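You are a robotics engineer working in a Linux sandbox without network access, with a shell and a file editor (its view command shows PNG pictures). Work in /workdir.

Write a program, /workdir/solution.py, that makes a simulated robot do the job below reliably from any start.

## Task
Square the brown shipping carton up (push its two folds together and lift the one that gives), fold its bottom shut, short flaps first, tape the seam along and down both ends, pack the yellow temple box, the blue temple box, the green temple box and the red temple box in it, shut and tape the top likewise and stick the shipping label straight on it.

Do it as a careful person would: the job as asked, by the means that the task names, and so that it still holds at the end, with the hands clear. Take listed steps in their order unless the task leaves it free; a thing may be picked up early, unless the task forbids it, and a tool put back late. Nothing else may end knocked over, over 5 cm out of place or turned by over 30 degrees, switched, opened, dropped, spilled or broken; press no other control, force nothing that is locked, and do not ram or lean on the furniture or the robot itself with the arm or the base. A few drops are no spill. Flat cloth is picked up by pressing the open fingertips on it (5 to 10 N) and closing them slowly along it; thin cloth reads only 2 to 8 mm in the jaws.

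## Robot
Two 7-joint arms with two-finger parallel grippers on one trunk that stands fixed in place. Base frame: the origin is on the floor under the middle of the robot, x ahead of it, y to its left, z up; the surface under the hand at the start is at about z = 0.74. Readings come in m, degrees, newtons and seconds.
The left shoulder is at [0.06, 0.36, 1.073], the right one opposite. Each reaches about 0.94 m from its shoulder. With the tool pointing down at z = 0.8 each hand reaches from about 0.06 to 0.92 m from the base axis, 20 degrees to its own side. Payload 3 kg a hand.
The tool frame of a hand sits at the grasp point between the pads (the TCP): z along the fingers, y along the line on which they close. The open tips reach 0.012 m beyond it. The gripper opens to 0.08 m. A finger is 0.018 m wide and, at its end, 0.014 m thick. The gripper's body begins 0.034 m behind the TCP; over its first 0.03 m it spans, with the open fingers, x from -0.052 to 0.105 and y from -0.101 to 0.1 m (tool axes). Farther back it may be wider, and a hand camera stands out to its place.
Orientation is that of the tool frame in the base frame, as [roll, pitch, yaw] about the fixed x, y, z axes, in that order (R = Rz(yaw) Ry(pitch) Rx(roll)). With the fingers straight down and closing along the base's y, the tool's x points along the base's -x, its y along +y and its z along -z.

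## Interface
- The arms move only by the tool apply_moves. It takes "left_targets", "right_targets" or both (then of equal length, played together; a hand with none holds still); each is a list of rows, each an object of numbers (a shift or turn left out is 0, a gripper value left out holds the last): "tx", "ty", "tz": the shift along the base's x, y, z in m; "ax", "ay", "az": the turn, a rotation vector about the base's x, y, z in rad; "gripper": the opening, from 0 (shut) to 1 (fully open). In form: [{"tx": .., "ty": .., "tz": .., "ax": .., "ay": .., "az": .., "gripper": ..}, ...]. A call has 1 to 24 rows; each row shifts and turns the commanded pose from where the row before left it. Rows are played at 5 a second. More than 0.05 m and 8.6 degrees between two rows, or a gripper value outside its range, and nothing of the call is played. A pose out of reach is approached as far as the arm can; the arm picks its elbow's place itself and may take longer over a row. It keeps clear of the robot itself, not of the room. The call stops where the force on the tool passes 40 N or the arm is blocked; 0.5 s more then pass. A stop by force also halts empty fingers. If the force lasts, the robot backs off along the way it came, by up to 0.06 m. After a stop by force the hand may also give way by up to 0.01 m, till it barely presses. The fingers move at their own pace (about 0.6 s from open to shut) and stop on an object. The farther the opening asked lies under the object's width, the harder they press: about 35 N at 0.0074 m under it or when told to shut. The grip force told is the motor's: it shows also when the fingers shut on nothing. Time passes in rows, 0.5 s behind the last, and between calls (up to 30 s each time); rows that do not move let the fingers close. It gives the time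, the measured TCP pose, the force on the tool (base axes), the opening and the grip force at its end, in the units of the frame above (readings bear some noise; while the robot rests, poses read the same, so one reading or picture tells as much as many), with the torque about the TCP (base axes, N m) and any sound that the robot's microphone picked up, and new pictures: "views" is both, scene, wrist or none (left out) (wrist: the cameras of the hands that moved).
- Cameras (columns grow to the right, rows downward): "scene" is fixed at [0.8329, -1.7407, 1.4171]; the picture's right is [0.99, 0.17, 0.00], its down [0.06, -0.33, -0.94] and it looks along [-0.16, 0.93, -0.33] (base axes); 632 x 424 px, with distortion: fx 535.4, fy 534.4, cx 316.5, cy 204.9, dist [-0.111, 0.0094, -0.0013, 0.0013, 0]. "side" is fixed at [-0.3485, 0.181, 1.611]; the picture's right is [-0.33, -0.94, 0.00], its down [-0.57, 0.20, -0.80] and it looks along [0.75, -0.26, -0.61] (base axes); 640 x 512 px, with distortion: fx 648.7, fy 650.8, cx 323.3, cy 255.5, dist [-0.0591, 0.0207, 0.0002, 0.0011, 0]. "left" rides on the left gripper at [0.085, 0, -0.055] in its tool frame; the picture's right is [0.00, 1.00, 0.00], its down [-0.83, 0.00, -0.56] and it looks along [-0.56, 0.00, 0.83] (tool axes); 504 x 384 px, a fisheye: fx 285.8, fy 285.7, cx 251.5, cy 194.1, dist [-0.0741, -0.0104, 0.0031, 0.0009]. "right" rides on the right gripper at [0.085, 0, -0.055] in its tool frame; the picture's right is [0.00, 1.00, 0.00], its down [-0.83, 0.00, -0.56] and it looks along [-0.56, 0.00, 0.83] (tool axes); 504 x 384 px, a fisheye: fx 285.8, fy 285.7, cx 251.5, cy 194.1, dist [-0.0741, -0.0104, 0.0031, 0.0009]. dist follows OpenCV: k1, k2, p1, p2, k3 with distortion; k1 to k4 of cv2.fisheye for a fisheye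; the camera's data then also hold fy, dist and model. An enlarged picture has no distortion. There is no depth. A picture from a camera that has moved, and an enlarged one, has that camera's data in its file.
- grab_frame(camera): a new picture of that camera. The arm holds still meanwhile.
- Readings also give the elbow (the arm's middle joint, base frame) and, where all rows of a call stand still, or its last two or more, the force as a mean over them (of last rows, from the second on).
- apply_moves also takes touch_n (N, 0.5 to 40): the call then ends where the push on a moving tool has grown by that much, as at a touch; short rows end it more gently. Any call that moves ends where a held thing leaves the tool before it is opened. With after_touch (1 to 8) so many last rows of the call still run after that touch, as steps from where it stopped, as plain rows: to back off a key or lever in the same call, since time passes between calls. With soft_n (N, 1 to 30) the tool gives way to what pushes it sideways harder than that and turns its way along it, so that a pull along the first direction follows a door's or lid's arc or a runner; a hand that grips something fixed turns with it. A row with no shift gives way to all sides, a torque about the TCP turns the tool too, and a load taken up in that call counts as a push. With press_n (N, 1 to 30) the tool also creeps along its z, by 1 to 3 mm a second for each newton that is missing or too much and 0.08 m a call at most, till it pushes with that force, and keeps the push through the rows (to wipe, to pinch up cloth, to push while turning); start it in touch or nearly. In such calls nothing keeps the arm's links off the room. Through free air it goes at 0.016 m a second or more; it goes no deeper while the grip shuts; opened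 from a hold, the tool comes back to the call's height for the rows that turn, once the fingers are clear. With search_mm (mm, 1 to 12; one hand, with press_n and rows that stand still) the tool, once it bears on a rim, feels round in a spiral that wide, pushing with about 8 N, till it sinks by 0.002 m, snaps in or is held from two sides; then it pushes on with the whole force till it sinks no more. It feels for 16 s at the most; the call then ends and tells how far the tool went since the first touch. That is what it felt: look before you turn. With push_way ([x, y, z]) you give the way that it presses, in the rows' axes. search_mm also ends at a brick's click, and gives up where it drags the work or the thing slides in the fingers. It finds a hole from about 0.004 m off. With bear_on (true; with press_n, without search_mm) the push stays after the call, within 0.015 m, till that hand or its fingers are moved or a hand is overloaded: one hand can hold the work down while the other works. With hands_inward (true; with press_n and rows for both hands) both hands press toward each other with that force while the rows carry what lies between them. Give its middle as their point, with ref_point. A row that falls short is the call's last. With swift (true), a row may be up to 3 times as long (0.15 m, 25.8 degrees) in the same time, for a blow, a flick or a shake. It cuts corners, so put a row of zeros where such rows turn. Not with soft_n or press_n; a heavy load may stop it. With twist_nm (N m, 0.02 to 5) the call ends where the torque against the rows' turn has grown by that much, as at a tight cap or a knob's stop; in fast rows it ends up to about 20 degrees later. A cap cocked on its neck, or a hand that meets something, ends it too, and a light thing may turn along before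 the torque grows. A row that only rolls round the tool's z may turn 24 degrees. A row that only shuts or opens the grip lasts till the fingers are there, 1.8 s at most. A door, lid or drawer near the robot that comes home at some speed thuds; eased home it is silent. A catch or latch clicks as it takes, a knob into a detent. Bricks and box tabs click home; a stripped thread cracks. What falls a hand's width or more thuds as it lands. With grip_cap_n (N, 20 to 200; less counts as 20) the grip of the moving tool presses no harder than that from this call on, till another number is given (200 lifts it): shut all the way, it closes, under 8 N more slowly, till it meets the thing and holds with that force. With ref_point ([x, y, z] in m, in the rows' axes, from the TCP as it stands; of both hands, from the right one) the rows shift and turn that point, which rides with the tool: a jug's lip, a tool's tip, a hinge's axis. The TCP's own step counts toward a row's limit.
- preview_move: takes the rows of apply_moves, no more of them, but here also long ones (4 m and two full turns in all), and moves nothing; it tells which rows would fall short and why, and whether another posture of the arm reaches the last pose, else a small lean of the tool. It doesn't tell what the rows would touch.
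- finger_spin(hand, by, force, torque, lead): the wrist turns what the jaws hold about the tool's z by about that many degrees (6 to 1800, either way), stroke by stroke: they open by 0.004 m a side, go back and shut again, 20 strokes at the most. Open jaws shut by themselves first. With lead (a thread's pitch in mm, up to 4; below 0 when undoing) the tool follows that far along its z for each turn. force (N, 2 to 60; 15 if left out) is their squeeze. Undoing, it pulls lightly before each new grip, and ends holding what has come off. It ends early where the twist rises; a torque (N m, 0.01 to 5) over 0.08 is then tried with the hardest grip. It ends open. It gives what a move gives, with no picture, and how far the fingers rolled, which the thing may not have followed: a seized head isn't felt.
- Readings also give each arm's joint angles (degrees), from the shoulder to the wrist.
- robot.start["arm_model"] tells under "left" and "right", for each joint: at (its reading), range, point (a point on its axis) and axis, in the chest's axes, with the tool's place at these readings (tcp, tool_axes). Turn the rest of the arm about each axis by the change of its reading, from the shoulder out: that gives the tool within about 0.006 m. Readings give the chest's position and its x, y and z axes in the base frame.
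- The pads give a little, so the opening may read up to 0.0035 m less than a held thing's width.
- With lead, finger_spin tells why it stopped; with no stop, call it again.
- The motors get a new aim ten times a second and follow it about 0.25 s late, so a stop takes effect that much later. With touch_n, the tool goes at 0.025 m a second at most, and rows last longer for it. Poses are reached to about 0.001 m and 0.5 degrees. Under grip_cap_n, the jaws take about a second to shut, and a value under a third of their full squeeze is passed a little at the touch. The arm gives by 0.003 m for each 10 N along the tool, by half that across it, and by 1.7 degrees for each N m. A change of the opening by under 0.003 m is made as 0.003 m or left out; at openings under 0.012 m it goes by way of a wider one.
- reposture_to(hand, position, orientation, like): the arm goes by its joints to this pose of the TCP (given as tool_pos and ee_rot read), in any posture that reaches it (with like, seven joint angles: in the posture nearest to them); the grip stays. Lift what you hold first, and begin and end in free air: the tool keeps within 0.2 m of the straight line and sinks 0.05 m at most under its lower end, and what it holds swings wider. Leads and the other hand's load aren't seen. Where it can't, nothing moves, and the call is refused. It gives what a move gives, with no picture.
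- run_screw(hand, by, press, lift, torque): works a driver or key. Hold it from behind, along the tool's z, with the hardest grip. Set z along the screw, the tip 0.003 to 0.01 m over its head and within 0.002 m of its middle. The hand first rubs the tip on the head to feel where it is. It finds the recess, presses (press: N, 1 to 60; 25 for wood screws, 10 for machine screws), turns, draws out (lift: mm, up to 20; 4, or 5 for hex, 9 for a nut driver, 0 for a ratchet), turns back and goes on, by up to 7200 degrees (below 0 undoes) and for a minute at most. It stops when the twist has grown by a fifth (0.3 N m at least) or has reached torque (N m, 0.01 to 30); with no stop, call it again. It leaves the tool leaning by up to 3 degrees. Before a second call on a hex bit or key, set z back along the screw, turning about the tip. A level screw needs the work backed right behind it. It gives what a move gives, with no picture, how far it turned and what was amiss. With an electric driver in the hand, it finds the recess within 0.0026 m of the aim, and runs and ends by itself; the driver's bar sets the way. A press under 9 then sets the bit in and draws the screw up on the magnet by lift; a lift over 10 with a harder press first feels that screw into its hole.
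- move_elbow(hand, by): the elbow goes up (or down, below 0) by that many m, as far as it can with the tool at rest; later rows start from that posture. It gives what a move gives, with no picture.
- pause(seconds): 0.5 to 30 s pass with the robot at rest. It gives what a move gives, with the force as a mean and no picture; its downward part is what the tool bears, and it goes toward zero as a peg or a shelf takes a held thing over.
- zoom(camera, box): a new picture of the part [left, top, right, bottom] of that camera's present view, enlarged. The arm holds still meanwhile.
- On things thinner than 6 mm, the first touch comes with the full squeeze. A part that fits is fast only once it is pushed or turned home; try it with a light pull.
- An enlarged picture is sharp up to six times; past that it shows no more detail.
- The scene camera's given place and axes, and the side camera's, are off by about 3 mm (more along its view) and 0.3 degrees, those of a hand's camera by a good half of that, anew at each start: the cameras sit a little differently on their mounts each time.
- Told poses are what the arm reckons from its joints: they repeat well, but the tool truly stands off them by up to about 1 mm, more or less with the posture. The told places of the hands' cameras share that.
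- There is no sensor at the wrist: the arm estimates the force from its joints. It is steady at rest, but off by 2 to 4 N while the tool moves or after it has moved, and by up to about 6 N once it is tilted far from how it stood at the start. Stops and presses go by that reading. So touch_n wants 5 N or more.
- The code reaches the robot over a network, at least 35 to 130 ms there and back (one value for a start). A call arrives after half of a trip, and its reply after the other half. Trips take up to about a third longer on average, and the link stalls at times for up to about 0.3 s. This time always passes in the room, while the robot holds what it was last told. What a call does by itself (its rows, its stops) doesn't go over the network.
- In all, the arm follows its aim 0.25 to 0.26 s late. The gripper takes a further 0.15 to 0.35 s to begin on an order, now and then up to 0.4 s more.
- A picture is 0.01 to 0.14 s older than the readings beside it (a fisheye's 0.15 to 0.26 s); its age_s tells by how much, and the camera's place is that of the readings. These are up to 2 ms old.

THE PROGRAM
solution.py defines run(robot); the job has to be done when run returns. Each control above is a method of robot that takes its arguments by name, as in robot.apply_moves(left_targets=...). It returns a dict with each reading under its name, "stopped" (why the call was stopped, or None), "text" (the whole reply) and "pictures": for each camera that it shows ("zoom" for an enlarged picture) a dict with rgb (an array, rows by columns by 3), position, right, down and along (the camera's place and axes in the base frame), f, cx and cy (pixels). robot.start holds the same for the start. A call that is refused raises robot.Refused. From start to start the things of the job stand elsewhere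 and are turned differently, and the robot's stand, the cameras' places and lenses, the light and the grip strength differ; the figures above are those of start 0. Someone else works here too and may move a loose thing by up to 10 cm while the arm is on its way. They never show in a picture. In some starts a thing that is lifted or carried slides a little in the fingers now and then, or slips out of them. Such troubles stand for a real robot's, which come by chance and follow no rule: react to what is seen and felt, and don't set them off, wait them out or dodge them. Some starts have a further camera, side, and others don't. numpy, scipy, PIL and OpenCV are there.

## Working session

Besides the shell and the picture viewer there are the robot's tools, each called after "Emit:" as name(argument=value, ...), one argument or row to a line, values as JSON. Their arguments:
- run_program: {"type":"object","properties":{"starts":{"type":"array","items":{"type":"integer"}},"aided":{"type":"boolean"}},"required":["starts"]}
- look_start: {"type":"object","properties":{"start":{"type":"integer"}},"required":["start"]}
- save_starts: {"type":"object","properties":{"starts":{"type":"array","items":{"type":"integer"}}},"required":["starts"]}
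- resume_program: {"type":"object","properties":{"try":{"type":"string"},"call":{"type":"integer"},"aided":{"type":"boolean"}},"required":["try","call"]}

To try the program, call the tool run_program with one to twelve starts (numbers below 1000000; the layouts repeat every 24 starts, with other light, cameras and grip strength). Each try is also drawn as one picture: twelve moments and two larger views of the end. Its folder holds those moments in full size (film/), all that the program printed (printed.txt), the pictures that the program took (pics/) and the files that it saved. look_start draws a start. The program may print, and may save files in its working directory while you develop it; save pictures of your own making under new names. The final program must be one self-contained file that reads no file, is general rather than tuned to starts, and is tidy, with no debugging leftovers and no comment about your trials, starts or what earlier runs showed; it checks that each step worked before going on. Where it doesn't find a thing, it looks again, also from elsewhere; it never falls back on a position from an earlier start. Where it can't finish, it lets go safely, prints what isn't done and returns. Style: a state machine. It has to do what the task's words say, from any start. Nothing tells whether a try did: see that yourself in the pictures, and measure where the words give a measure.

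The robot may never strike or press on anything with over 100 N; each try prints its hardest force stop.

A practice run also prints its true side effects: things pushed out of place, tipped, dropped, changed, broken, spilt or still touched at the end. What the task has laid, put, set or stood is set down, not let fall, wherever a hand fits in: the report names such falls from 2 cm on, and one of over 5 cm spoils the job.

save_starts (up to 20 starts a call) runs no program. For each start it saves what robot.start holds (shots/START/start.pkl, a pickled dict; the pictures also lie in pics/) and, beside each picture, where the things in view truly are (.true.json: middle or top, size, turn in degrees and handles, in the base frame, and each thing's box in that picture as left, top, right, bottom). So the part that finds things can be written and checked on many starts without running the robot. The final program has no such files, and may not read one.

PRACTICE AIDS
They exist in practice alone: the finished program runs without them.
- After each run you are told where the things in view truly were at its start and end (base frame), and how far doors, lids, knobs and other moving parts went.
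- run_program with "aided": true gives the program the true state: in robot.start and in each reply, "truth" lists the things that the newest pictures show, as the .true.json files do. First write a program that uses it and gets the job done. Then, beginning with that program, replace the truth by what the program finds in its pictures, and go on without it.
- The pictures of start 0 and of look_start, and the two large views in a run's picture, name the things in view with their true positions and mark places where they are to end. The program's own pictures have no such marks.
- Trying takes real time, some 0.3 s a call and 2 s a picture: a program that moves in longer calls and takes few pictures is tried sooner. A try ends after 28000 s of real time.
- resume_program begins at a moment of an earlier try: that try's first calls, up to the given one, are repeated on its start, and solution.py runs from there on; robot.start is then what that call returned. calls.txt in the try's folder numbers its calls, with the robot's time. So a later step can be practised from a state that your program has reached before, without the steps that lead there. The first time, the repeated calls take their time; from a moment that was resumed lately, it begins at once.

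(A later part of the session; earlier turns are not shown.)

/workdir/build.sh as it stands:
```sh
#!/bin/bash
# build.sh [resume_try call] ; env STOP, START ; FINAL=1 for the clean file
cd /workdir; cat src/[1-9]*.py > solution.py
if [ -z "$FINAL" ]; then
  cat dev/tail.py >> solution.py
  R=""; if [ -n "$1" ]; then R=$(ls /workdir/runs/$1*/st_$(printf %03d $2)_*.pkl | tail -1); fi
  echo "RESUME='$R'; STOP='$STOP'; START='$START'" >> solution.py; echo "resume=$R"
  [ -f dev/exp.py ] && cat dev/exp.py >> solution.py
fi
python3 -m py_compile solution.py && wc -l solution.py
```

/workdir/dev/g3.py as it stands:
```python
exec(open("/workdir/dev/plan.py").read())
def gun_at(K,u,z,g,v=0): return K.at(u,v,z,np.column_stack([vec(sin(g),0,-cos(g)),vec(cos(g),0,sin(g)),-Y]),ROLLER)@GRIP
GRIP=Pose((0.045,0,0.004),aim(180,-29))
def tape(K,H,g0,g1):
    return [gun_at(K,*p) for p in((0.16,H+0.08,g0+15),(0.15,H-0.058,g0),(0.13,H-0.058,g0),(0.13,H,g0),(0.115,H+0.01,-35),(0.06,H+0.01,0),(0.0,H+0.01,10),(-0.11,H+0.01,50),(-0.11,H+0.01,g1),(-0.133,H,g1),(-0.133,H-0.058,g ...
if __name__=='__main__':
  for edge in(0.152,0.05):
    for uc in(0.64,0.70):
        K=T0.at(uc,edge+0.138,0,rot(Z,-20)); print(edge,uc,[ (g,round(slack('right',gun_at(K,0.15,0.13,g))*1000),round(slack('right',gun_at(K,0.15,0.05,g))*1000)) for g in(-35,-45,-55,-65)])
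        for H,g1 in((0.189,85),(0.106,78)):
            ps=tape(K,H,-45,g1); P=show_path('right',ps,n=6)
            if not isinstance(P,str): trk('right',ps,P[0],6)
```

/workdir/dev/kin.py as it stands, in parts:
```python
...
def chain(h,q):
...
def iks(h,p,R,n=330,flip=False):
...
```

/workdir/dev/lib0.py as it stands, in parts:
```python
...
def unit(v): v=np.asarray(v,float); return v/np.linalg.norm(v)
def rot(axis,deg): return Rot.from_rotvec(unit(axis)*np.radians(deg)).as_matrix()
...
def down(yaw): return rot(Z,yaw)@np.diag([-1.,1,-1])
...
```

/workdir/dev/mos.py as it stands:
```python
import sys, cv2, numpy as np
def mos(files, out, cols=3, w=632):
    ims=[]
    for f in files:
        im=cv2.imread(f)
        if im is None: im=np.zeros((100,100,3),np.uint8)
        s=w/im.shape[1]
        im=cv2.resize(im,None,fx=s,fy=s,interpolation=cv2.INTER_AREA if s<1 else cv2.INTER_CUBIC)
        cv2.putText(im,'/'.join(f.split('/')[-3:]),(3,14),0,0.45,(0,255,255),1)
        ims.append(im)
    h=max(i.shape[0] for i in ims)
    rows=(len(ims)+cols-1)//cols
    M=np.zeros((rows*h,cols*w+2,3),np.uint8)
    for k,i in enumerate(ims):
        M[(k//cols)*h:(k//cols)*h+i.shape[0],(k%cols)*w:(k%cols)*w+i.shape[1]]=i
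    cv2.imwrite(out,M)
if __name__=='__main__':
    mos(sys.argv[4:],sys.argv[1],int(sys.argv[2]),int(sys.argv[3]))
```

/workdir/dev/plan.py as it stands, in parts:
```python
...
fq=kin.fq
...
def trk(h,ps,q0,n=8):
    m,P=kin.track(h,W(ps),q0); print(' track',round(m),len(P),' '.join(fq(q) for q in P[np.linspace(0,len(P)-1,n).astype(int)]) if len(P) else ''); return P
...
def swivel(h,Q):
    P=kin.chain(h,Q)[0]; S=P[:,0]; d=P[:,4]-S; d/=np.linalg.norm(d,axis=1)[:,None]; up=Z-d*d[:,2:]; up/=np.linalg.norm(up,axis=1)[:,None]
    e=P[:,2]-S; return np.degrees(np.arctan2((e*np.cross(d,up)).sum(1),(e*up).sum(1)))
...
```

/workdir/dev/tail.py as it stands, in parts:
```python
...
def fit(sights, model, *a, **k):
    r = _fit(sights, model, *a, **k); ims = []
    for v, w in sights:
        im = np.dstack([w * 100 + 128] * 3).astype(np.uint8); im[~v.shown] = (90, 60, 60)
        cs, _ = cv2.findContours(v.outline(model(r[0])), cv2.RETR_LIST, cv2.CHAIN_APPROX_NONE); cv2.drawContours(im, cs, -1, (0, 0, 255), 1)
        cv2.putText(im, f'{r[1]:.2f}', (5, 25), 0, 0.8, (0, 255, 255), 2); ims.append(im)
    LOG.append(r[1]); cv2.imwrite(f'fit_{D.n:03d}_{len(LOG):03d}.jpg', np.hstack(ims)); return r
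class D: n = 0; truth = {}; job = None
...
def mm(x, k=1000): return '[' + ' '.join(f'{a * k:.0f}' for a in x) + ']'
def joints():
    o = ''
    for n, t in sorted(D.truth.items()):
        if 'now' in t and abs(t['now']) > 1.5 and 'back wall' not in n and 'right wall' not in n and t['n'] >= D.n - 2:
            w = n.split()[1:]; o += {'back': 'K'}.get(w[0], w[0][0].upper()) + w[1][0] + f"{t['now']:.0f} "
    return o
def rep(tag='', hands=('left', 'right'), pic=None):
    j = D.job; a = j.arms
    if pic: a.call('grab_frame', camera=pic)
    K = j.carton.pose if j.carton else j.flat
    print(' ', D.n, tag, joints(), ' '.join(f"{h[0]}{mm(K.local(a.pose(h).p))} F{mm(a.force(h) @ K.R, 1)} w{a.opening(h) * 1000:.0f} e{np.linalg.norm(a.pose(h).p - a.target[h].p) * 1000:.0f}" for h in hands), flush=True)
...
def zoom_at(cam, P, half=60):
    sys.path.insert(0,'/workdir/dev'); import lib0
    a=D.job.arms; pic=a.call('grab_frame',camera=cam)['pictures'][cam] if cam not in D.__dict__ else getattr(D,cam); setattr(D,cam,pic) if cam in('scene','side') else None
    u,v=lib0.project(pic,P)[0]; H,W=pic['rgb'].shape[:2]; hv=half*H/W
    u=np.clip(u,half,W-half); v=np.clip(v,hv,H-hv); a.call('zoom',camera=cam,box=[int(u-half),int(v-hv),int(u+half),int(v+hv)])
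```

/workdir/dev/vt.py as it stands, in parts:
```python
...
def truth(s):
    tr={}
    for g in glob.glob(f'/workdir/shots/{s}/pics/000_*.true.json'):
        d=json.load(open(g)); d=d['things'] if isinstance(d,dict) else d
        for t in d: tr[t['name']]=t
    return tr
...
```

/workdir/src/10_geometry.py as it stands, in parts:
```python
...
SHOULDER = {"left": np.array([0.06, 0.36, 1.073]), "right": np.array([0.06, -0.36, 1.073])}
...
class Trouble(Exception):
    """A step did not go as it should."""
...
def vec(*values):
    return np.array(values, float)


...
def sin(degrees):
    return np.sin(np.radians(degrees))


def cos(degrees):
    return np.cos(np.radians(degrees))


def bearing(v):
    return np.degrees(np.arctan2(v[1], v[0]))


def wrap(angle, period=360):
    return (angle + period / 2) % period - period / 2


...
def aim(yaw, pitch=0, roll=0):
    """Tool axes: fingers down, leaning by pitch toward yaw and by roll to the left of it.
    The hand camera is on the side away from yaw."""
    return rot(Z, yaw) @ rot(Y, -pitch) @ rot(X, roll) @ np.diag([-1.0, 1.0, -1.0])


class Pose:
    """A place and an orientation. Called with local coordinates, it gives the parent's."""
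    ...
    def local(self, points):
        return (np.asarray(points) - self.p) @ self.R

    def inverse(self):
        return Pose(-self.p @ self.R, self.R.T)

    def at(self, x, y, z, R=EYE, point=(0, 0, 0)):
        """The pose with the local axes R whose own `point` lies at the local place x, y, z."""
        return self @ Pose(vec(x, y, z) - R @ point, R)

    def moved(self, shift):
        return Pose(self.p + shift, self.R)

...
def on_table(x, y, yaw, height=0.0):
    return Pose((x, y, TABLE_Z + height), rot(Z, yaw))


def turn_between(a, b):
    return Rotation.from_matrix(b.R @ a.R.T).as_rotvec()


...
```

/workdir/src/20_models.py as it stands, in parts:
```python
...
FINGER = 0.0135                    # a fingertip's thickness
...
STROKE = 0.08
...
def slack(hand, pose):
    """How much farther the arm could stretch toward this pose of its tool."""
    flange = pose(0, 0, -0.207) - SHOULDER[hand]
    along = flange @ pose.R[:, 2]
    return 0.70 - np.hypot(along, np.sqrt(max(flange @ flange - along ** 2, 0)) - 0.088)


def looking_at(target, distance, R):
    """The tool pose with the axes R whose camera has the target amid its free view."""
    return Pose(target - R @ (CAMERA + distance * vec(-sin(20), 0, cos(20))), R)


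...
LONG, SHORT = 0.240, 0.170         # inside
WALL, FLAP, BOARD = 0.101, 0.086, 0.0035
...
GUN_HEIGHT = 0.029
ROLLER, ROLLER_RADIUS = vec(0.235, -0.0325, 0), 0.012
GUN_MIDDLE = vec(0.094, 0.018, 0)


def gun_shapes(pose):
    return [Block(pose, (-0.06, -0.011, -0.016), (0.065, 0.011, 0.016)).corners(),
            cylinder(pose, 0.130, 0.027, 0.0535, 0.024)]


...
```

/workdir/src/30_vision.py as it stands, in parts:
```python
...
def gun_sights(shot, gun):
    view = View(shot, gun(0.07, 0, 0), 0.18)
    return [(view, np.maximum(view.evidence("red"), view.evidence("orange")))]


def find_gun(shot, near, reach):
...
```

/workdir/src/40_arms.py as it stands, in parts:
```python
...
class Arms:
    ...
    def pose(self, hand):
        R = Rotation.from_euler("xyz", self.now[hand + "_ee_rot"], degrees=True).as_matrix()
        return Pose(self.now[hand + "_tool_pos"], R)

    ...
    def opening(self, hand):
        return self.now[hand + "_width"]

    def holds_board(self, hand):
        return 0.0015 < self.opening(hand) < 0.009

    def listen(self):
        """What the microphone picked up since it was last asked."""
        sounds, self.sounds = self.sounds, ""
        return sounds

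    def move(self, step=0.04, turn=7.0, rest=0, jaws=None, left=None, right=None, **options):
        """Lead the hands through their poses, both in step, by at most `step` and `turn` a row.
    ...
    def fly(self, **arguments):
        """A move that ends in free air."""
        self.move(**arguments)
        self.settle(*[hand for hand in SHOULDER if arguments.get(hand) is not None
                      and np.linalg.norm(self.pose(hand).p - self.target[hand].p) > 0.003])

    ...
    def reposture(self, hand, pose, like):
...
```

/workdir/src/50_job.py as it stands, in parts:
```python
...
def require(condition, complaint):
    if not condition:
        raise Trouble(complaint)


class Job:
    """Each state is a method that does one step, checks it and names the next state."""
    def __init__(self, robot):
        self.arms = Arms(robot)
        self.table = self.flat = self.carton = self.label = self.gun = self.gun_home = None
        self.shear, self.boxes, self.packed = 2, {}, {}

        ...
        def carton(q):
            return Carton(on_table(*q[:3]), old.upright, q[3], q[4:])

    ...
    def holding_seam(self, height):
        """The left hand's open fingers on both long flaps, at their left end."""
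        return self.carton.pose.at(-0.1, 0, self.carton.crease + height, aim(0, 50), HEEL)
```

View /workdir/dev/m.png

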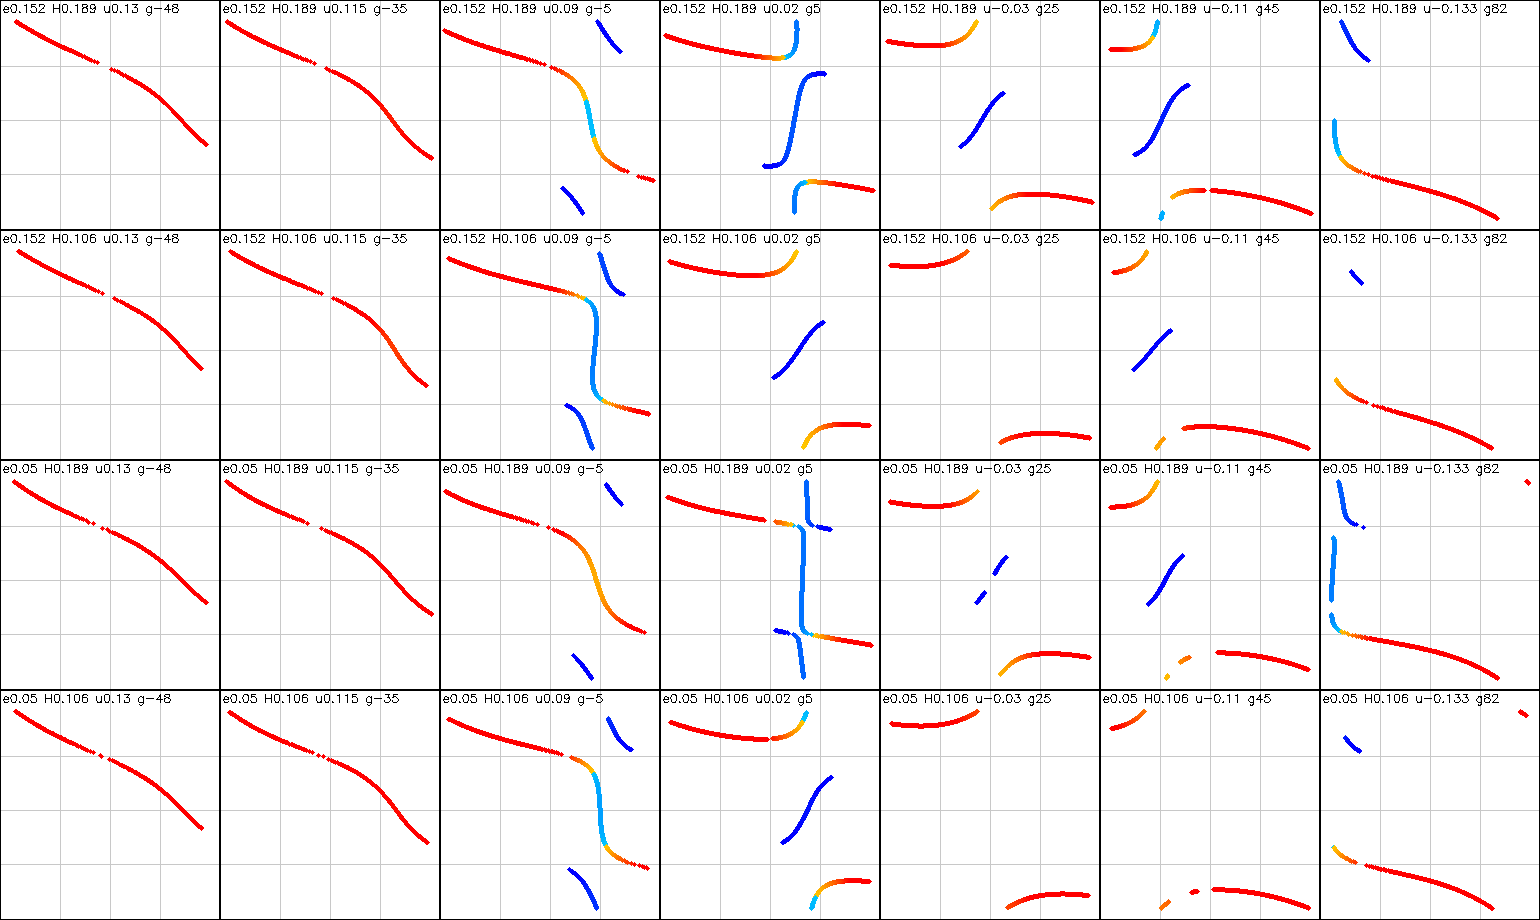

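```bash
cd /workdir; python3 - <<'E'
p='src/20_models.py'; s=open(p).read()
s=s.replace('''GUN_MIDDLE = vec(0.094, 0.018, 0)
''','''GUN_MIDDLE = vec(0.094, 0.018, 0)
GUN_PIVOT = vec(0.16, 0.03, 0)     # it turns about this point when its handle is pushed sideways
GUN_GRIP = Pose((0.045, 0, 0.004), aim(180, -29))    # here the handle's end bears on the hand's body
''')
open(p,'w').write(s)
p='src/40_arms.py'; s=open(p).read()
s=s.replace('''    def holds_board''','''    def joints(self, hand):
        return self.now[hand + "_joint angles"]

    def holds_board''')
open(p,'w').write(s)
p='src/50_job.py'; s=open(p).read()
s=s.replace("self.shear, self.boxes, self.packed = 2, {}, {}","self.shear, self.boxes, self.packed, self.grip = 2, {}, {}, GUN_GRIP")
open(p,'w').write(s)
open('src/60_tape.py','w').write('''
    # ---- taping

    def see_gun(self):
        """Find the lying tape gun, from further places if need be."""
        for yaw, pitch, distance in ((-5, 20, 0.36), (20, 15, 0.42), (-25, 25, 0.46)):
            view = looking_at(self.gun(GUN_MIDDLE), distance, aim(yaw, pitch))
            self.arms.fly(right=within_reach("right", view), jaws={"right": STROKE}, rest=1)
            found = find_gun(self.arms.shot("right"), self.gun(GUN_MIDDLE), 0.35)
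            if found:
                self.gun = found
                return found
        raise Trouble("the tape gun can't be seen")

    def swing_gun(self, angle):
        """Turn the lying gun about its roll, with one finger at the end of its handle: the far
        finger of the open hand pulls (angle below 0), the shut fingers push."""
        arms, gun, pull = self.arms, self.gun, angle < 0
        farthest = gun if pull else gun.at(*GUN_PIVOT, rot(Z, angle), GUN_PIVOT)

        def touching(turn, yaw, gap=0.0):
            place = gun.at(*GUN_PIVOT, rot(Z, turn), GUN_PIVOT)(-0.046, (0.013 + gap) * np.sign(angle), 0.004)
            return Pose(place + rot(Z, yaw) @ Y * (STROKE / 2 if pull else FINGER), aim(yaw, 40))

        yaws = farthest.yaw - np.arange(20, 41, 4)
        yaw = next((y for y in yaws if slack("right", touching(max(angle, 0), y, 0.007)) > 0.006), yaws[-1])
        start = touching(0, yaw, 0.007 if pull else 0.012)
        arms.fly(right=within_reach("right", start.moved(Z * 0.07)), jaws={"right": STROKE * pull}, rest=2)
        arms.move(right=start, step=0.015)
        arms.move(right=[touching(turn, yaw) for turn in np.linspace(0, angle, 6)], step=0.012)
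        end = touching(angle, yaw, 0.008)
        arms.fly(right=[end, end.moved(Z * 0.07 - rot(Z, yaw) @ X * 0.02)], step=0.02)

    def take_gun(self):
        """Swing the gun's handle into reach, grip it behind the roll and lift it."""
        arms = self.arms

        def can_take(gun, margin):
            return (slack("right", gun @ GUN_GRIP) > margin
                    and wrap(gun.yaw - bearing(gun.p - SHOULDER["right"])) < 48 - 400 * margin)

        for _ in range(3):
            gun = self.see_gun()
            if can_take(gun, 0.003):
                break
            self.swing_gun(next((a for a in range(-6, -46, -2)
                                 if can_take(gun.at(*GUN_PIVOT, rot(Z, a), GUN_PIVOT), 0.012)), -45))
        else:
            raise Trouble("the tape gun is out of reach")
        grip = gun @ GUN_GRIP
        arms.fly(right=within_reach("right", Pose(grip.p + Z * 0.16, aim(gun.yaw + 90)), 0.06), turn=8.5)
        arms.reposture("right", grip.moved(Z * 0.09), (-5, 62, -15, 65, 50, 45, 100))
        found = find_gun(arms.shot("right"), gun(GUN_MIDDLE), 0.25)
        require(found and np.linalg.norm(found.p - gun.p) < 0.015, "the tape gun is not where it was")
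        self.gun = gun = found
        grip = gun @ GUN_GRIP
        arms.move(right=[grip.moved(Z * 0.03), grip], jaws={"right": 0.05}, step=0.015)
        arms.grip(right=0)
        arms.move(right=[grip.moved(Z * 0.02), grip.moved(Z * 0.1 - gun.R[:, 0] * 0.02)], step=0.015, rest=1)
        self.see_gun_in_hand()
        return "tape_seam"

    def see_gun_in_hand(self):
        require(0.018 < self.arms.opening("right") < 0.03, "the tape gun is not in the jaws")
        tool, shot = self.arms.pose("right"), self.arms.shot("right")

        def grip(q):
            return Pose(GUN_GRIP.p + (q[0], 0, q[1]), rot(Y, q[2]) @ GUN_GRIP.R)

        found, score = fit(gun_sights(shot, tool @ self.grip.inverse()), lambda q: gun_shapes(tool @ grip(q).inverse()),
                           (0, 0, 0), (0.006, 0.002, 5), pull=vec(0, 300, 0))
        require(score > 0.4, "the tape gun sits badly in the jaws")
        self.grip = grip(found)

    def rolling(self, x, z, swing):
        """The right hand's pose for the gun's roller at x, z in the plane of the seam, with the
        gun's head swung to the right from straight down."""
        R = np.column_stack([vec(sin(swing), 0, -cos(swing)), vec(cos(swing), 0, sin(swing)), -Y])
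        return self.carton.pose.at(x, 0, z, R, ROLLER) @ self.grip
''')
p='src/20_models.py'; s=open(p).read()
s=s.replace('''def looking_at(''','''def within_reach(hand, pose, margin=0.015):
    """The pose, drawn toward the shoulder as far as the arm needs it."""
    return pose.moved(unit((SHOULDER[hand] - pose.p) * (1, 1, 0)) * max(margin - slack(hand, pose), 0))


def looking_at(''')
open(p,'w').write(s)
p='dev/tail.py'; s=open(p).read()
s+='''_sg = Job.see_gun
def sg(s):
    g = _sg(s); t = D.truth.get('tape gun'); h = s.gun_home
    print(f"  {D.n} gun y{g.yaw:.0f} moved{mm(g(GUN_MIDDLE) - h(GUN_MIDDLE))} slack{slack('right', g @ GUN_GRIP) * 1000:.0f} s{LOG[-1]:.2f}", f"err{mm(g.local(t['handles'][0]))} {t['yaw'] - g.yaw:.0f}" if t and t['n'] >= D.n - 1 else '', flush=True); return g
Job.see_gun = sg
_sh = Job.see_gun_in_hand
def sh(s):
    try: _sh(s)
    finally:
        g = s.arms.pose('right') @ s.grip.inverse(); t = D.truth.get('tape gun')
        print(f"  {D.n} inhand d{mm(s.grip.p - GUN_GRIP.p)} piv{np.degrees(turn_between(GUN_GRIP, s.grip)[1]):.1f} s{LOG[-1]:.2f} w{s.arms.opening('right') * 1000:.1f} grip{s.arms.now['right_gripper_force']:.0f}", f"err h{mm(g.local(t['handles'][0]))} c{mm(g.local(t['centre']) - GUN_MIDDLE)}" if t and t['n'] >= D.n - 1 else '', flush=True)
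Job.see_gun_in_hand = sh
'''
open(p,'w').write(s)
E
grep -o "'name': '[a-z ]*gun[a-z ]*'\|\"name\": \"[a-z ]*gun[a-z ]*\"" -r runs/025_start3 dev/lib0.py | head -3; grep -n "gun" dev/lib0.py | head -5; ./build.sh 039 72
```

```text
205:def gunframe(b):
206:    t=b.truth['red tape gun']; return t
211:def gun(b,tag=''):
212:    t=[t for t in b.last['truth'] if 'gun' in t['name']]
216:def gunR(F,g):
resume=/workdir/runs/039_start3/st_072_take_gun.pkl
1070 solution.py
```

Emit:
resume_program(
  try="039_start3",
  call=72,
  aided=true,
)

```text
start 3: the program ran to its end; ended at 181 s after 15 calls; force stops 0; side effects: ship carton back bottom is still touched; ship carton front bottom is still touched; ship gun is still touched; picture: runs/040_start3/film.png
truly, at the start (base frame, m): brown shipping carton middle [0.645, -0.168, 0.742], turned -45.0 degrees; yellow temple box middle [0.457, -0.094, 0.757], turned 47.0 degrees; brown shipping carton inside top [0.613, -0.2, 0.828], turned -45.0 degrees; blue temple box middle [0.401, -0.038, 0.757], turned 43.0 degrees; green temple box middle [0.564, 0.012, 0.757], turned 46.0 degrees; red temple box middle [0.507, 0.068, 0.757], turned 43.0 degrees; shipping label middle [0.634, 0.139, 0.815], turned -45.0 degrees; label feeder middle [0.653, 0.158, 0.777], turned -45.0 degrees; brown shipping carton left bottom flap middle [0.556, -0.207, 0.749], turned to 0.0 degrees (shut 90.0, open 0.0); brown shipping carton front bottom flap middle [0.578, -0.235, 0.742], turned to 0.0 degrees (shut 90.0, open 0.0); brown shipping carton left wall middle [0.62, -0.144, 0.749], turned to 2.0 degrees (shut 90.0, open 0.0); brown shipping carton back bottom flap middle [0.699, -0.355, 0.752], turned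 to 0.0 degrees (shut 90.0, open 0.0); brown shipping carton left top flap middle [0.684, -0.08, 0.749], turned to 0.0 degrees (shut 90.0, open 0.0); brown shipping carton front top flap middle [0.711, -0.102, 0.742], turned to 0.0 degrees (shut 90.0, open 0.0); brown shipping carton right bottom flap middle [0.726, -0.377, 0.745], turned to -0.0 degrees (shut 90.0, open 0.0); brown shipping carton back wall middle [0.765, -0.289, 0.752], turned to 178.0 degrees (shut 90.0, open 0.0)
truly, at the end (base frame, m): brown shipping carton middle [0.578, -0.274, 0.876], turned -65.0 degrees; yellow temple box middle [0.457, -0.094, 0.757], turned 47.0 degrees; brown shipping carton inside top [0.657, -0.237, 0.921], turned -65.0 degrees; blue temple box middle [0.401, -0.038, 0.757], turned 43.0 degrees; green temple box middle [0.564, 0.012, 0.757], turned 46.0 degrees; red temple box middle [0.507, 0.068, 0.757], turned 43.0 degrees; shipping label middle [0.634, 0.139, 0.815], turned -45.0 degrees; brown shipping carton left bottom flap middle [0.624, -0.169, 0.923], turned to 90.0 degrees (shut 90.0, open 0.0); brown shipping carton left wall middle [0.607, -0.129, 0.876], turned to 87.8 degrees (shut 90.0, open 0.0); red tape gun middle [0.9, -0.437, 0.867], turned 26.0 degrees; brown shipping carton front bottom flap middle [0.618, -0.255, 0.927], turned to 90.3 degrees (shut 90.0, open 0.0); brown shipping carton back bottom flap middle [0.699, -0.224, 0.927], turned to 90.1 degrees (shut 90.0, open 0.0); brown shipping carton back wall middle [0.738, -0.206, 0.876], turned to 92.2 degrees (shut 90.0, open 0.0); brown shipping carton left top flap middle [0.607, -0.129, 0.786], turned to -1.2 degrees (shut 90.0, open 0.0); brown shipping carton right bottom flap middle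 [0.693, -0.311, 0.923], turned to 90.0 degrees (shut 90.0, open 0.0); brown shipping carton right wall middle [0.71, -0.35, 0.876], turned to 87.8 degrees (shut 90.0, open 0.0)
truly, parts that move: brown shipping carton left bottom flap turns from 90 (shut) to 0 (open) degrees: 0 at the start, -0.3 to 130.2 on the way, 90 at the end; brown shipping carton front bottom flap turns from 90 (shut) to 0 (open) degrees: 0 at the start, -1.2 to 90.3 on the way, 90.3 at the end; brown shipping carton left wall turns from 90 (shut) to 0 (open) degrees: 2 at the start, 2 to 132 on the way, 87.8 at the end; brown shipping carton back bottom flap turns from 90 (shut) to 0 (open) degrees: 0 at the start, -1.4 to 90.3 on the way, 90.1 at the end; brown shipping carton left top flap turns from 90 (shut) to 0 (open) degrees: 0 at the start, -1.3 to 0 on the way, -1.2 at the end; brown shipping carton front top flap turns from 90 (shut) to 0 (open) degrees: 0 at the start, -1.9 to 2.2 on the way, -1.7 at the end; brown shipping carton right bottom flap turns from 90 (shut) to 0 (open) degrees: -0 at the start, -0.2 to 131.1 on the way, 90 at the end; brown shipping carton back wall turns from 90 (shut) to 0 (open) degrees: 178 at the start, 48 to 178 on the way, 92.2 at the end
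72 take_gun t=149 real=0
  74 gun y54 moved[3 2 0] slack-66 s0.49 
  80 gun y25 moved[-22 23 0] slack17 s0.53 
  87 inhand d[1 0 0] piv-2.8 s0.61 w22.0 grip22 
87 end tape_seam real=46
```

```bash
cd /workdir; sed -i "s/D.truth.get('tape gun')/D.truth.get('red tape gun')/g" dev/tail.py; cat runs/040_start3/log.txt | cut -c1-150; python3 dev/mos.py dev/m.png 4 380 runs/040_start3/fit_0*.jpg runs/040_start3/pics/*right.png
```

```text
73 apply_moves t=151.2 r[810 -437 1022] F[1 -0 2] w79.9 q[-27 32 26 90 -19 42 10]  
74 grab_frame t=None   
75 apply_moves t=154.2 r[872 -550 844] F[0 -2 -2] w79.9 q[-46 73 48 67 -16 31 -57]  
76 apply_moves t=155.8 r[872 -550 774] F[1 0 0] w79.9 q[-43 81 46 60 -16 29 -61]  
77 apply_moves t=158.6 r[786 -483 773] F[1 -0 -1] w79.9 q[-53 68 45 96 -20 9 -52]  
78 apply_moves t=160.1 r[773 -501 843] F[0 -1 -2] w79.9 q[-59 60 49 102 -19 13 -51]  
79 apply_moves t=163.1 r[814 -437 1022] F[1 1 1] w79.9 q[-24 32 21 89 -16 41 8]  
80 grab_frame t=None   
81 apply_moves t=167.3 r[781 -450 934] F[-2 -0 2] w79.9 q[-36 47 40 79 -31 65 -107]  
82 reposture_to t=173.3 r[883 -464 862] F[-0 -2 -2] w79.9 q[4 60 -20 66 52 40 116]  
83 grab_frame t=None   
84 apply_moves t=176.8 r[884 -463 773] F[1 -2 0] w50.0 q[2 70 -17 59 53 36 113]  
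85 apply_moves t=178.5 r[885 -463 774] F[1 -1 0] w22.0 q[2 70 -17 59 53 36 113]  
86 apply_moves t=180.9 r[866 -472 873] F[1 -1 -4] w22.0 q[4 55 -19 73 51 39 113]  
87 grab_frame t=None   
```

View /workdir/dev/m.png

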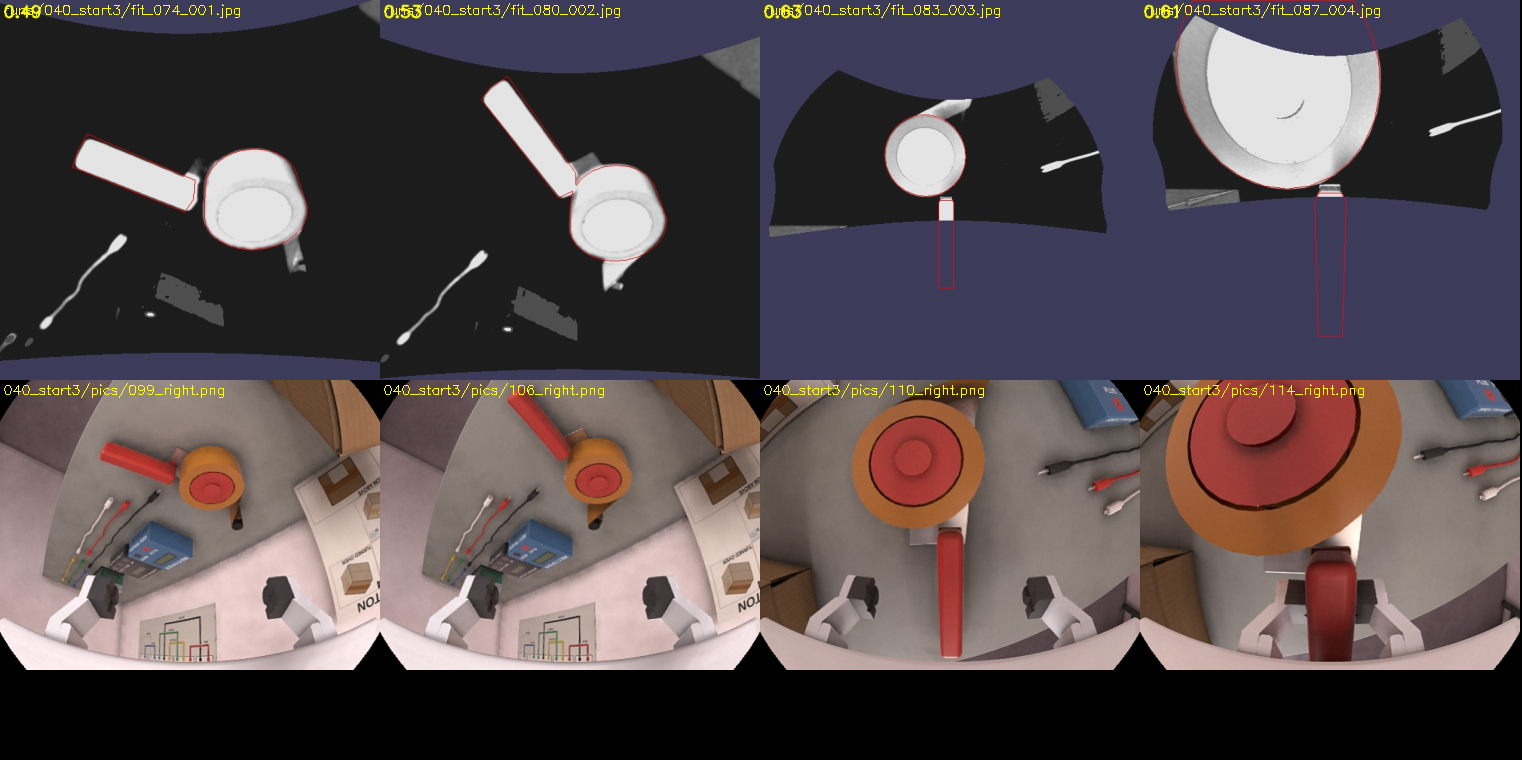

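```bash
cd /workdir/dev; cat > g6.py <<'E'
exec(open('/workdir/dev/g3.py').read().split("if __name__")[0])
def fk(h,q):
    P,R=kin.chain(h,q); return Pose(P[0,-1],R[0])
def near(h,p,like):
    Q=kin.iks(h,p.p,p.R); return Q[((Q-like)**2).sum(1).argmin()]
for edge,H in((0.152,0.189),(0.05,0.106)):
    K=T0.at(0.66,edge+0.138,0,rot(Z,-20)); G=on_table(0.83,-0.49,25,GUN_HEIGHT) if edge>0.1 else on_table(*T0(0.95,0.16,0)[:2],25,GUN_HEIGHT)
    a=within_reach('right',(G@GRIP).moved(Z*0.33-X*0.06),0.04); qa=near('right',a,(15,50,-45,75,85,50,95))
    b=gun_at(K,0.2,0.25,-30); qb=near('right',b,(-77,50,80,100,5,28,-35)); print(fq(qa),fq(qb),swivel('right',np.array([qa,qb])).round())
    for t in np.linspace(0,1,9):
        p=fk('right',qa+t*(qb-qa)); g=p@GRIP.inverse(); print('  tcp',(K.local(p.p)*1000).round(),'roller',(K.local(g(ROLLER))*1000).round(),'Tv-edge',round((T0.local(g(ROLLER))[1]-edge)*1000),'n_z',g.R[2,2].round(2))
    for u,z,g in((0.13,H-0.058,-48),(0.115,H+.01,-35),(0.09,H+.01,-5)):
        p=gun_at(K,u,z,g); Q=kin.iks('right',p.p,p.R,n=1000); Q=Q[(Q[:,1]>0)&(Q[:,5]>-12)]; s=swivel('right',Q)
        print(g,[(fq(q),kin.chain('right',q)[0][0,2,2].round(2)) for q in (Q[np.abs(s-w).argmin()] for w in(60,75))])
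E
python3 g6.py
```

```text
Traceback (most recent call last):
  File "/workdir/dev/g6.py", line 1, in <module>
    exec(open('/workdir/dev/g3.py').read().split("if __name__")[0])
    ~~~~^^^^^^^^^^^^^^^^^^^^^^^^^^^^^^^^^^^^^^^^^^^^^^^^^^^^^^^^^^^
  File "<string>", line 1, in <module>
  File "<string>", line 1, in <module>
  File "<string>", line 3, in <module>
  File "/workdir/src/60_tape.py", line 4
    def see_gun(self):
IndentationError: unexpected indent
```

```bash
cd /workdir/dev; sed -i "s|^for f in sorted(glob.glob('/workdir/src/\[1-9\]\*.py')).*|exec(''.join(open(f).read() for f in sorted(glob.glob('/workdir/src/[1-9]*.py'))))|" vt.py; cat >> plan.py <<'E'
def fk(h,q):
    P,R=kin.chain(h,q); return Pose(P[0,-1],R[0])
def near(h,p,like):
    Q=kin.iks(h,p.p,p.R); return Q[((Q-like)**2).sum(1).argmin()]
E
python3 g6.py
```

```text
[31 40 -59 83 61 62 115] [-75 57 77 90 5 34 -39] [-35.  57.]
  tcp [248.  38. 363.] roller [281. 228. 359.] Tv-edge 256 n_z 1.0
  tcp [266.  18. 250.] roller [242. 208. 227.] Tv-edge 250 n_z 0.99
  tcp [266.  -2. 160.] roller [182. 170. 132.] Tv-edge 235 n_z 0.99
  tcp [252. -12. 101.] roller [116. 124.  84.] Tv-edge 215 n_z 0.99
  tcp [236.  -8.  79.] roller [64. 79. 76.] Tv-edge 191 n_z 0.96
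  tcp [230.   8.  99.] roller [40. 42. 94.] Tv-edge 163 n_z 0.85
  tcp [243.  24. 161.] roller [ 53.  17. 127.] Tv-edge 136 n_z 0.64
  tcp [276.  26. 263.] roller [106.   6. 174.] Tv-edge 107 n_z 0.33
  tcp [323.  -4. 398.] roller [200.  -0. 250.] Tv-edge 70 n_z -0.0
-48 [('[-73 68 69 96 20 31 -48]', np.float64(1.17)), ('[-77 80 78 96 -7 30 -32]', np.float64(1.11))]
-35 [('[-80 61 80 107 5 22 -38]', np.float64(1.21)), ('[-82 75 86 106 -27 25 -16]', np.float64(1.15))]
-5 [('[-84 59 86 119 -71 12 14]', np.float64(1.23)), ('[-84 72 91 118 -84 22 18]', np.float64(1.17))]
[30 36 -63 90 61 63 107] [-90 57 82 97 6 39 -43] [-33.  59.]
  tcp [257.  63. 363.] roller [289. 253. 359.] Tv-edge 277 n_z 1.0
  tcp [271.  38. 242.] roller [247. 228. 215.] Tv-edge 268 n_z 0.99
  tcp [265.  13. 143.] roller [181. 184. 114.] Tv-edge 249 n_z 0.99
  tcp [245.  -0.  77.] roller [109. 136.  64.] Tv-edge 229 n_z 1.0
  tcp [224.   4.  52.] roller [52. 92. 61.] Tv-edge 207 n_z 0.97
  tcp [216.  22.  73.] roller [27. 56. 85.] Tv-edge 181 n_z 0.87
  tcp [233.  40. 141.] roller [ 41.  30. 122.] Tv-edge 153 n_z 0.65
  tcp [273.  38. 252.] roller [ 99.  16. 171.] Tv-edge 119 n_z 0.33
  tcp [323.  -4. 398.] roller [200.  -0. 250.] Tv-edge 70 n_z 0.0
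-48 [('[-83 71 65 100 21 36 -58]', np.float64(1.14)), ('[-88 84 73 101 -4 34 -43]', np.float64(1.08))]
-35 [('[-92 63 77 115 13 24 -54]', np.float64(1.2)), ('[-95 78 81 115 -20 25 -32]', np.float64(1.13))]
-5 [('[-98 62 80 132 -69 3 1]', np.float64(1.21)), ('[-100 76 85 130 -85 16 9]', np.float64(1.14))]
```

```bash
cd /workdir/dev; cat > g6.py <<'E'
exec(open('/workdir/dev/g3.py').read().split("if __name__")[0])
for edge,H in((0.152,0.189),(0.05,0.106)):
    K=T0.at(0.66,edge+0.138,0,rot(Z,-20)); G=on_table(0.83,-0.49,25,GUN_HEIGHT) if edge>0.1 else on_table(*T0(0.95,0.16,0)[:2],25,GUN_HEIGHT)
    a=(G@GRIP).moved(Z*0.1); qa=near('right',a,(4,55,-19,73,51,39,113))
    ps=[a,K.at(0.25,-0.03,0.3,rot(Z,100)@GRIP.R),K.at(0.29,0,0.33,rot(Z,170)@GRIP.R),gun_at(K,0.12,0.27,-65),gun_at(K,0.17,H+0.02,-48),gun_at(K,0.15,H-0.058,-48)]
    P=trk('right',ps,qa,10); print(swivel('right',P[np.linspace(0,len(P)-1,10).astype(int)]).round(), [round(slack('right',p)*1000) for p in ps])
E
python3 g6.py
```

```text
 track -1 35 [4 56 -20 72 52 39 114] [4 47 -20 80 51 39 110] [6 38 -22 89 50 42 106] [5 29 -22 96 47 45 104] [6 24 -25 98 45 51 100] [4 26 -26 93 45 58 93] [-2 30 -21 85 43 67 85] [-5 36 -20 74 42 77 77] [-10 42 -17 61 39 88 70] [-15 56 -14 36 38 102 66]
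[-16. -14. -13. -11. -10. -11. -11. -12. -12. -12.] [43, 131, -46, 87, 76, 92]
 track -2 86 [-1 50 -19 81 55 38 104] [1 29 -23 100 51 43 96] [-2 17 -25 106 43 54 90] [-11 27 -19 86 39 77 69] [-16 42 -18 59 35 99 52] [-18 35 -15 71 38 86 26] [-22 28 -11 87 54 73 -3] [-29 29 -6 92 74 75 -37] [-42 36 8 90 76 75 -63] [-45 46 13 91 75 65 -81]
[-14. -11.  -7.  -9. -13.  -9.  -5.  -3.   5.   9.] [70, 170, -11, 109, 98, 107]
```

```bash
cd /workdir; python3 - <<'E'
p='src/60_tape.py'; s=open(p).read()
s=s.replace('''        arms.fly(right=within_reach("right", Pose(grip.p + Z * 0.16, aim(gun.yaw + 90)), 0.06), turn=8.5)
        arms.reposture("right", grip.moved(Z * 0.09), (-5, 62, -15, 65, 50, 45, 100))''','''        arms.reposture("right", grip.moved(Z * 0.09), (10, 66, -35, 65, 75, 48, 95))''')
s+='''
    def carrying_gun(self):
        """The way between the gun's place and the carton's right end, turning above the carton."""
        at = self.carton.pose.at
        return [within_reach("right", pose, 0.04) for pose in (
            at(0.25, -0.06, 0.3, rot(Z, 100) @ GUN_GRIP.R), at(0.2, -0.1, 0.33, rot(Z, 160) @ GUN_GRIP.R),
            self.rolling(0.1, 0.29, -60), self.rolling(0.19, self.carton.top + 0.06, -40))]

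    def tape_seam(self):
        """Roll one strip up the right wall, along the seam and down the left wall."""
        arms, carton = self.arms, self.carton
        way = self.carrying_gun()
        arms.fly(right=way, turn=8)
        arms.reposture("right", way[-1], (-78, 58, 78, 95, 0, 32, -36))
        self.see_gun_in_hand()
        wall, top, low = LONG / 2 + BOARD + ROLLER_RADIUS, carton.top + ROLLER_RADIUS, carton.top - 0.055
        arms.move(left=self.holding_seam(-0.011), right=[self.rolling(wall + 0.03, low, -50),
                                                         self.rolling(wall + 0.006, low, -50)], step=0.02)
        rep('before', pic='scene')
        for d in (0.0, 0.004, 0.008):
            arms.move(right=self.rolling(wall - d, low, -50), step=0.003, rest=2)
            rep(d, ['right']); print(arms.now['right_moment'], arms.listen())
        for x, z, g in ((wall - 0.008, low + 0.025, -50), (wall - 0.008, carton.top - 0.006, -50), (wall - 0.011, top - 0.009, -50), (wall - 0.018, top - 0.005, -45),
                        (0.1, top - 0.005, -35), (0.09, top - 0.005, -25), (0.08, top - 0.005, -15), (0.07, top - 0.005, -5)):
            arms.move(right=self.rolling(x, z, g), step=0.005, rest=2)
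            rep((round(x, 3), round(z, 3), g), ['right'], 'scene'); print(arms.now['right_moment'], arms.listen(), mm(arms.joints('right'), 1))
        zoom_at('scene', carton.pose(0.1, 0, 0.17), 90); zoom_at('side', carton.pose(0.1, 0, 0.17), 120)
        return "x"
'''
open(p,'w').write(s)
E
START=tape_seam ./build.sh 040 87
```

```text
resume=/workdir/runs/040_start3/st_087_tape_seam.pkl
1097 solution.py
```

Emit:
resume_program(
  try="040_start3",
  call=87,
  aided=true,
)

```text
start 3: the program ran to its end; ended at 220 s after 29 calls; force stops 0; side effects: ship carton back bottom is still touched; ship carton front bottom is still touched; ship gun is still touched; picture: runs/041_start3/film.png
truly, at the start (base frame, m): brown shipping carton middle [0.645, -0.168, 0.742], turned -45.0 degrees; yellow temple box middle [0.457, -0.094, 0.757], turned 47.0 degrees; brown shipping carton inside top [0.613, -0.2, 0.828], turned -45.0 degrees; blue temple box middle [0.401, -0.038, 0.757], turned 43.0 degrees; green temple box middle [0.564, 0.012, 0.757], turned 46.0 degrees; red temple box middle [0.507, 0.068, 0.757], turned 43.0 degrees; shipping label middle [0.634, 0.139, 0.815], turned -45.0 degrees; label feeder middle [0.653, 0.158, 0.777], turned -45.0 degrees; brown shipping carton left bottom flap middle [0.556, -0.207, 0.749], turned to 0.0 degrees (shut 90.0, open 0.0); brown shipping carton front bottom flap middle [0.578, -0.235, 0.742], turned to 0.0 degrees (shut 90.0, open 0.0); brown shipping carton left wall middle [0.62, -0.144, 0.749], turned to 2.0 degrees (shut 90.0, open 0.0); brown shipping carton back bottom flap middle [0.699, -0.355, 0.752], turned to 0.0 degrees (shut 90.0, open 0.0); brown shipping carton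 left top flap middle [0.684, -0.08, 0.749], turned to 0.0 degrees (shut 90.0, open 0.0); brown shipping carton front top flap middle [0.711, -0.102, 0.742], turned to 0.0 degrees (shut 90.0, open 0.0); brown shipping carton right bottom flap middle [0.726, -0.377, 0.745], turned to -0.0 degrees (shut 90.0, open 0.0); brown shipping carton back wall middle [0.765, -0.289, 0.752], turned to 178.0 degrees (shut 90.0, open 0.0)
truly, at the end (base frame, m): brown shipping carton middle [0.579, -0.273, 0.876], turned -65.0 degrees; yellow temple box middle [0.457, -0.094, 0.757], turned 47.0 degrees; brown shipping carton inside top [0.658, -0.236, 0.921], turned -65.0 degrees; blue temple box middle [0.401, -0.038, 0.757], turned 43.0 degrees; green temple box middle [0.564, 0.012, 0.757], turned 46.0 degrees; red temple box middle [0.507, 0.068, 0.757], turned 43.0 degrees; shipping label middle [0.634, 0.139, 0.815], turned -45.0 degrees; brown shipping carton left bottom flap middle [0.624, -0.169, 0.923], turned to 90.0 degrees (shut 90.0, open 0.0); brown shipping carton left wall middle [0.608, -0.129, 0.876], turned to 87.8 degrees (shut 90.0, open 0.0); red tape gun middle [0.713, -0.377, 1.08], turned -99.0 degrees; brown shipping carton front bottom flap middle [0.618, -0.255, 0.927], turned to 90.3 degrees (shut 90.0, open 0.0); brown shipping carton back bottom flap middle [0.7, -0.224, 0.927], turned to 90.3 degrees (shut 90.0, open 0.0); brown shipping carton back wall middle [0.739, -0.205, 0.876], turned to 92.2 degrees (shut 90.0, open 0.0); brown shipping carton left top flap middle [0.607, -0.128, 0.786], turned to -1.1 degrees (shut 90.0, open 0.0); brown shipping carton right bottom flap middle [0.694, -0.31, 0.923], turned to 90.0 degrees (shut 90.0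, open 0.0); brown shipping carton front top flap middle [0.578, -0.274, 0.783], turned to -1.8 degrees (shut 90.0, open 0.0)
truly, parts that move: brown shipping carton left bottom flap turns from 90 (shut) to 0 (open) degrees: 0 at the start, 0 to 90 on the way, 90 at the end; brown shipping carton front bottom flap turns from 90 (shut) to 0 (open) degrees: 0 at the start, 0 to 90.3 on the way, 90.3 at the end; brown shipping carton left wall turns from 90 (shut) to 0 (open) degrees: 2 at the start, 2 to 87.8 on the way, 87.8 at the end; brown shipping carton back bottom flap turns from 90 (shut) to 0 (open) degrees: 0 at the start, 0 to 90.3 on the way, 90.3 at the end; brown shipping carton left top flap turns from 90 (shut) to 0 (open) degrees: 0 at the start, -1.2 to 0 on the way, -1.1 at the end; brown shipping carton front top flap turns from 90 (shut) to 0 (open) degrees: 0 at the start, -1.8 to 0 on the way, -1.8 at the end; brown shipping carton right bottom flap turns from 90 (shut) to 0 (open) degrees: -0 at the start, -0 to 90 on the way, 90 at the end; brown shipping carton back wall turns from 90 (shut) to 0 (open) degrees: 178 at the start, 92.2 to 178 on the way, 92.2 at the end
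87 tape_seam t=181 real=0
  91 inhand d[0 0 0] piv-3.7 s0.41 w22.0 grip22 err h[-1 0 -2] c[-1 -1 1]
  93 before Kb90 Fb90 Lb90 Lw88 Rb90  l[-102 1 203] F[-2 -1 21] w48 e12 r[309 -4 231] F[0 -0 -4] w22 e1
  94 0.0 Kb90 Fb90 Lb90 Lw88 Rb90  r[302 -4 231] F[1 1 -4] w22 e1
[-0.42, -0.03, -0.14]                                                                                               
  95 0.004 Kb90 Fb90 Lb90 Lw88 Rb90  r[301 -5 232] F[5 2 -4] w22 e4
[-0.67, -0.04, -0.12]  
  96 0.008 Kb90 Fb90 Lb90 Lw88 Rb90  r[298 -5 233] F[8 2 -6] w22 e4
[-0.63, -0.29, -0.04]  
  98 (0.128, 0.159, -50) Kb90 Fb90 Ft-2 Lb90 Lw88 Rb90  r[296 -4 256] F[2 1 -7] w23 e3
[-0.79, -0.27, -0.47]  rip  [-77 69 74 100 9 31 -37]
  100 (0.128, 0.183, -50) Kb90 Fb90 Ft-2 Lb90 Lw88 Rb90  r[297 -5 280] F[3 0 -4] w23 e3
[-0.9, -0.12, -0.55]    [-78 67 76 101 9 32 -36]
  102 (0.125, 0.192, -50) Kb90 Fb90 Ft-2 Lb90 Lw88 Rb90  r[295 -5 289] F[5 1 -5] w23 e4
[-0.85, -0.14, -0.32]    [-78 66 76 101 10 32 -35]
  104 (0.118, 0.196, -45) Kb90 Fb90 Ft-2 Lb90 Lw88 Rb90  r[278 -4 308] F[6 1 -5] w24 e4
[-0.85, -0.29, -0.34]    [-80 63 78 105 7 28 -35]
  106 (0.1, 0.196, -35) Kb90 Fb90 Ft-2 Lb90 Lw88 Rb90  r[238 -4 334] F[4 -1 -4] w27 e3
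[-0.85, -0.3, -0.4]    [-82 56 81 113 5 20 -36]
  108 (0.09, 0.196, -25) Kb90 Fb90 Ft-2 Lb90 Lw88 Rb90  r[202 -4 355] F[5 1 -6] w27 e3
[-0.95, -0.41, -0.17]    [-84 50 84 120 3 12 -36]
  110 (0.08, 0.196, -15) Kb90 Fb90 Ft-2 Lb90 Lw88 Rb90  r[163 -4 371] F[5 -0 -5] w29 e3
[-0.94, -0.28, -0.22]    [-85 42 86 126 1 5 -35]
  112 (0.07, 0.196, -5) Kb90 Fb90 Ft-2 Lb90 Lw88 Rb90  r[121 -4 384] F[4 -0 -1] w29 e3
[-0.86, -0.38, -0.26]    [-86 32 90 131 0 -3 -34]
116 end x real=75
```

```bash
cd /workdir; ls runs/041_start3/pics/*.png | tr '\n' ' '; python3 dev/mos.py dev/m.png 2 750 runs/041_start3/pics/*zoom.png runs/041_start3/fit_091*.jpg runs/041_start3/film/11*.png
```

```text
runs/041_start3/pics/116_right.png runs/041_start3/pics/121_right.png runs/041_start3/pics/123_scene.png runs/041_start3/pics/128_scene.png runs/041_start3/pics/130_scene.png runs/041_start3/pics/132_scene.png runs/041_start3/pics/134_scene.png runs/041_start3/pics/136_scene.png runs/041_start3/pics/138_scene.png runs/041_start3/pics/140_scene.png runs/041_start3/pics/142_scene.png runs/041_start3/pics/143_scene.png runs/041_start3/pics/144_zoom.png runs/041_start3/pics/145_side.png runs/041_start3/pics/146_zoom.png 
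```

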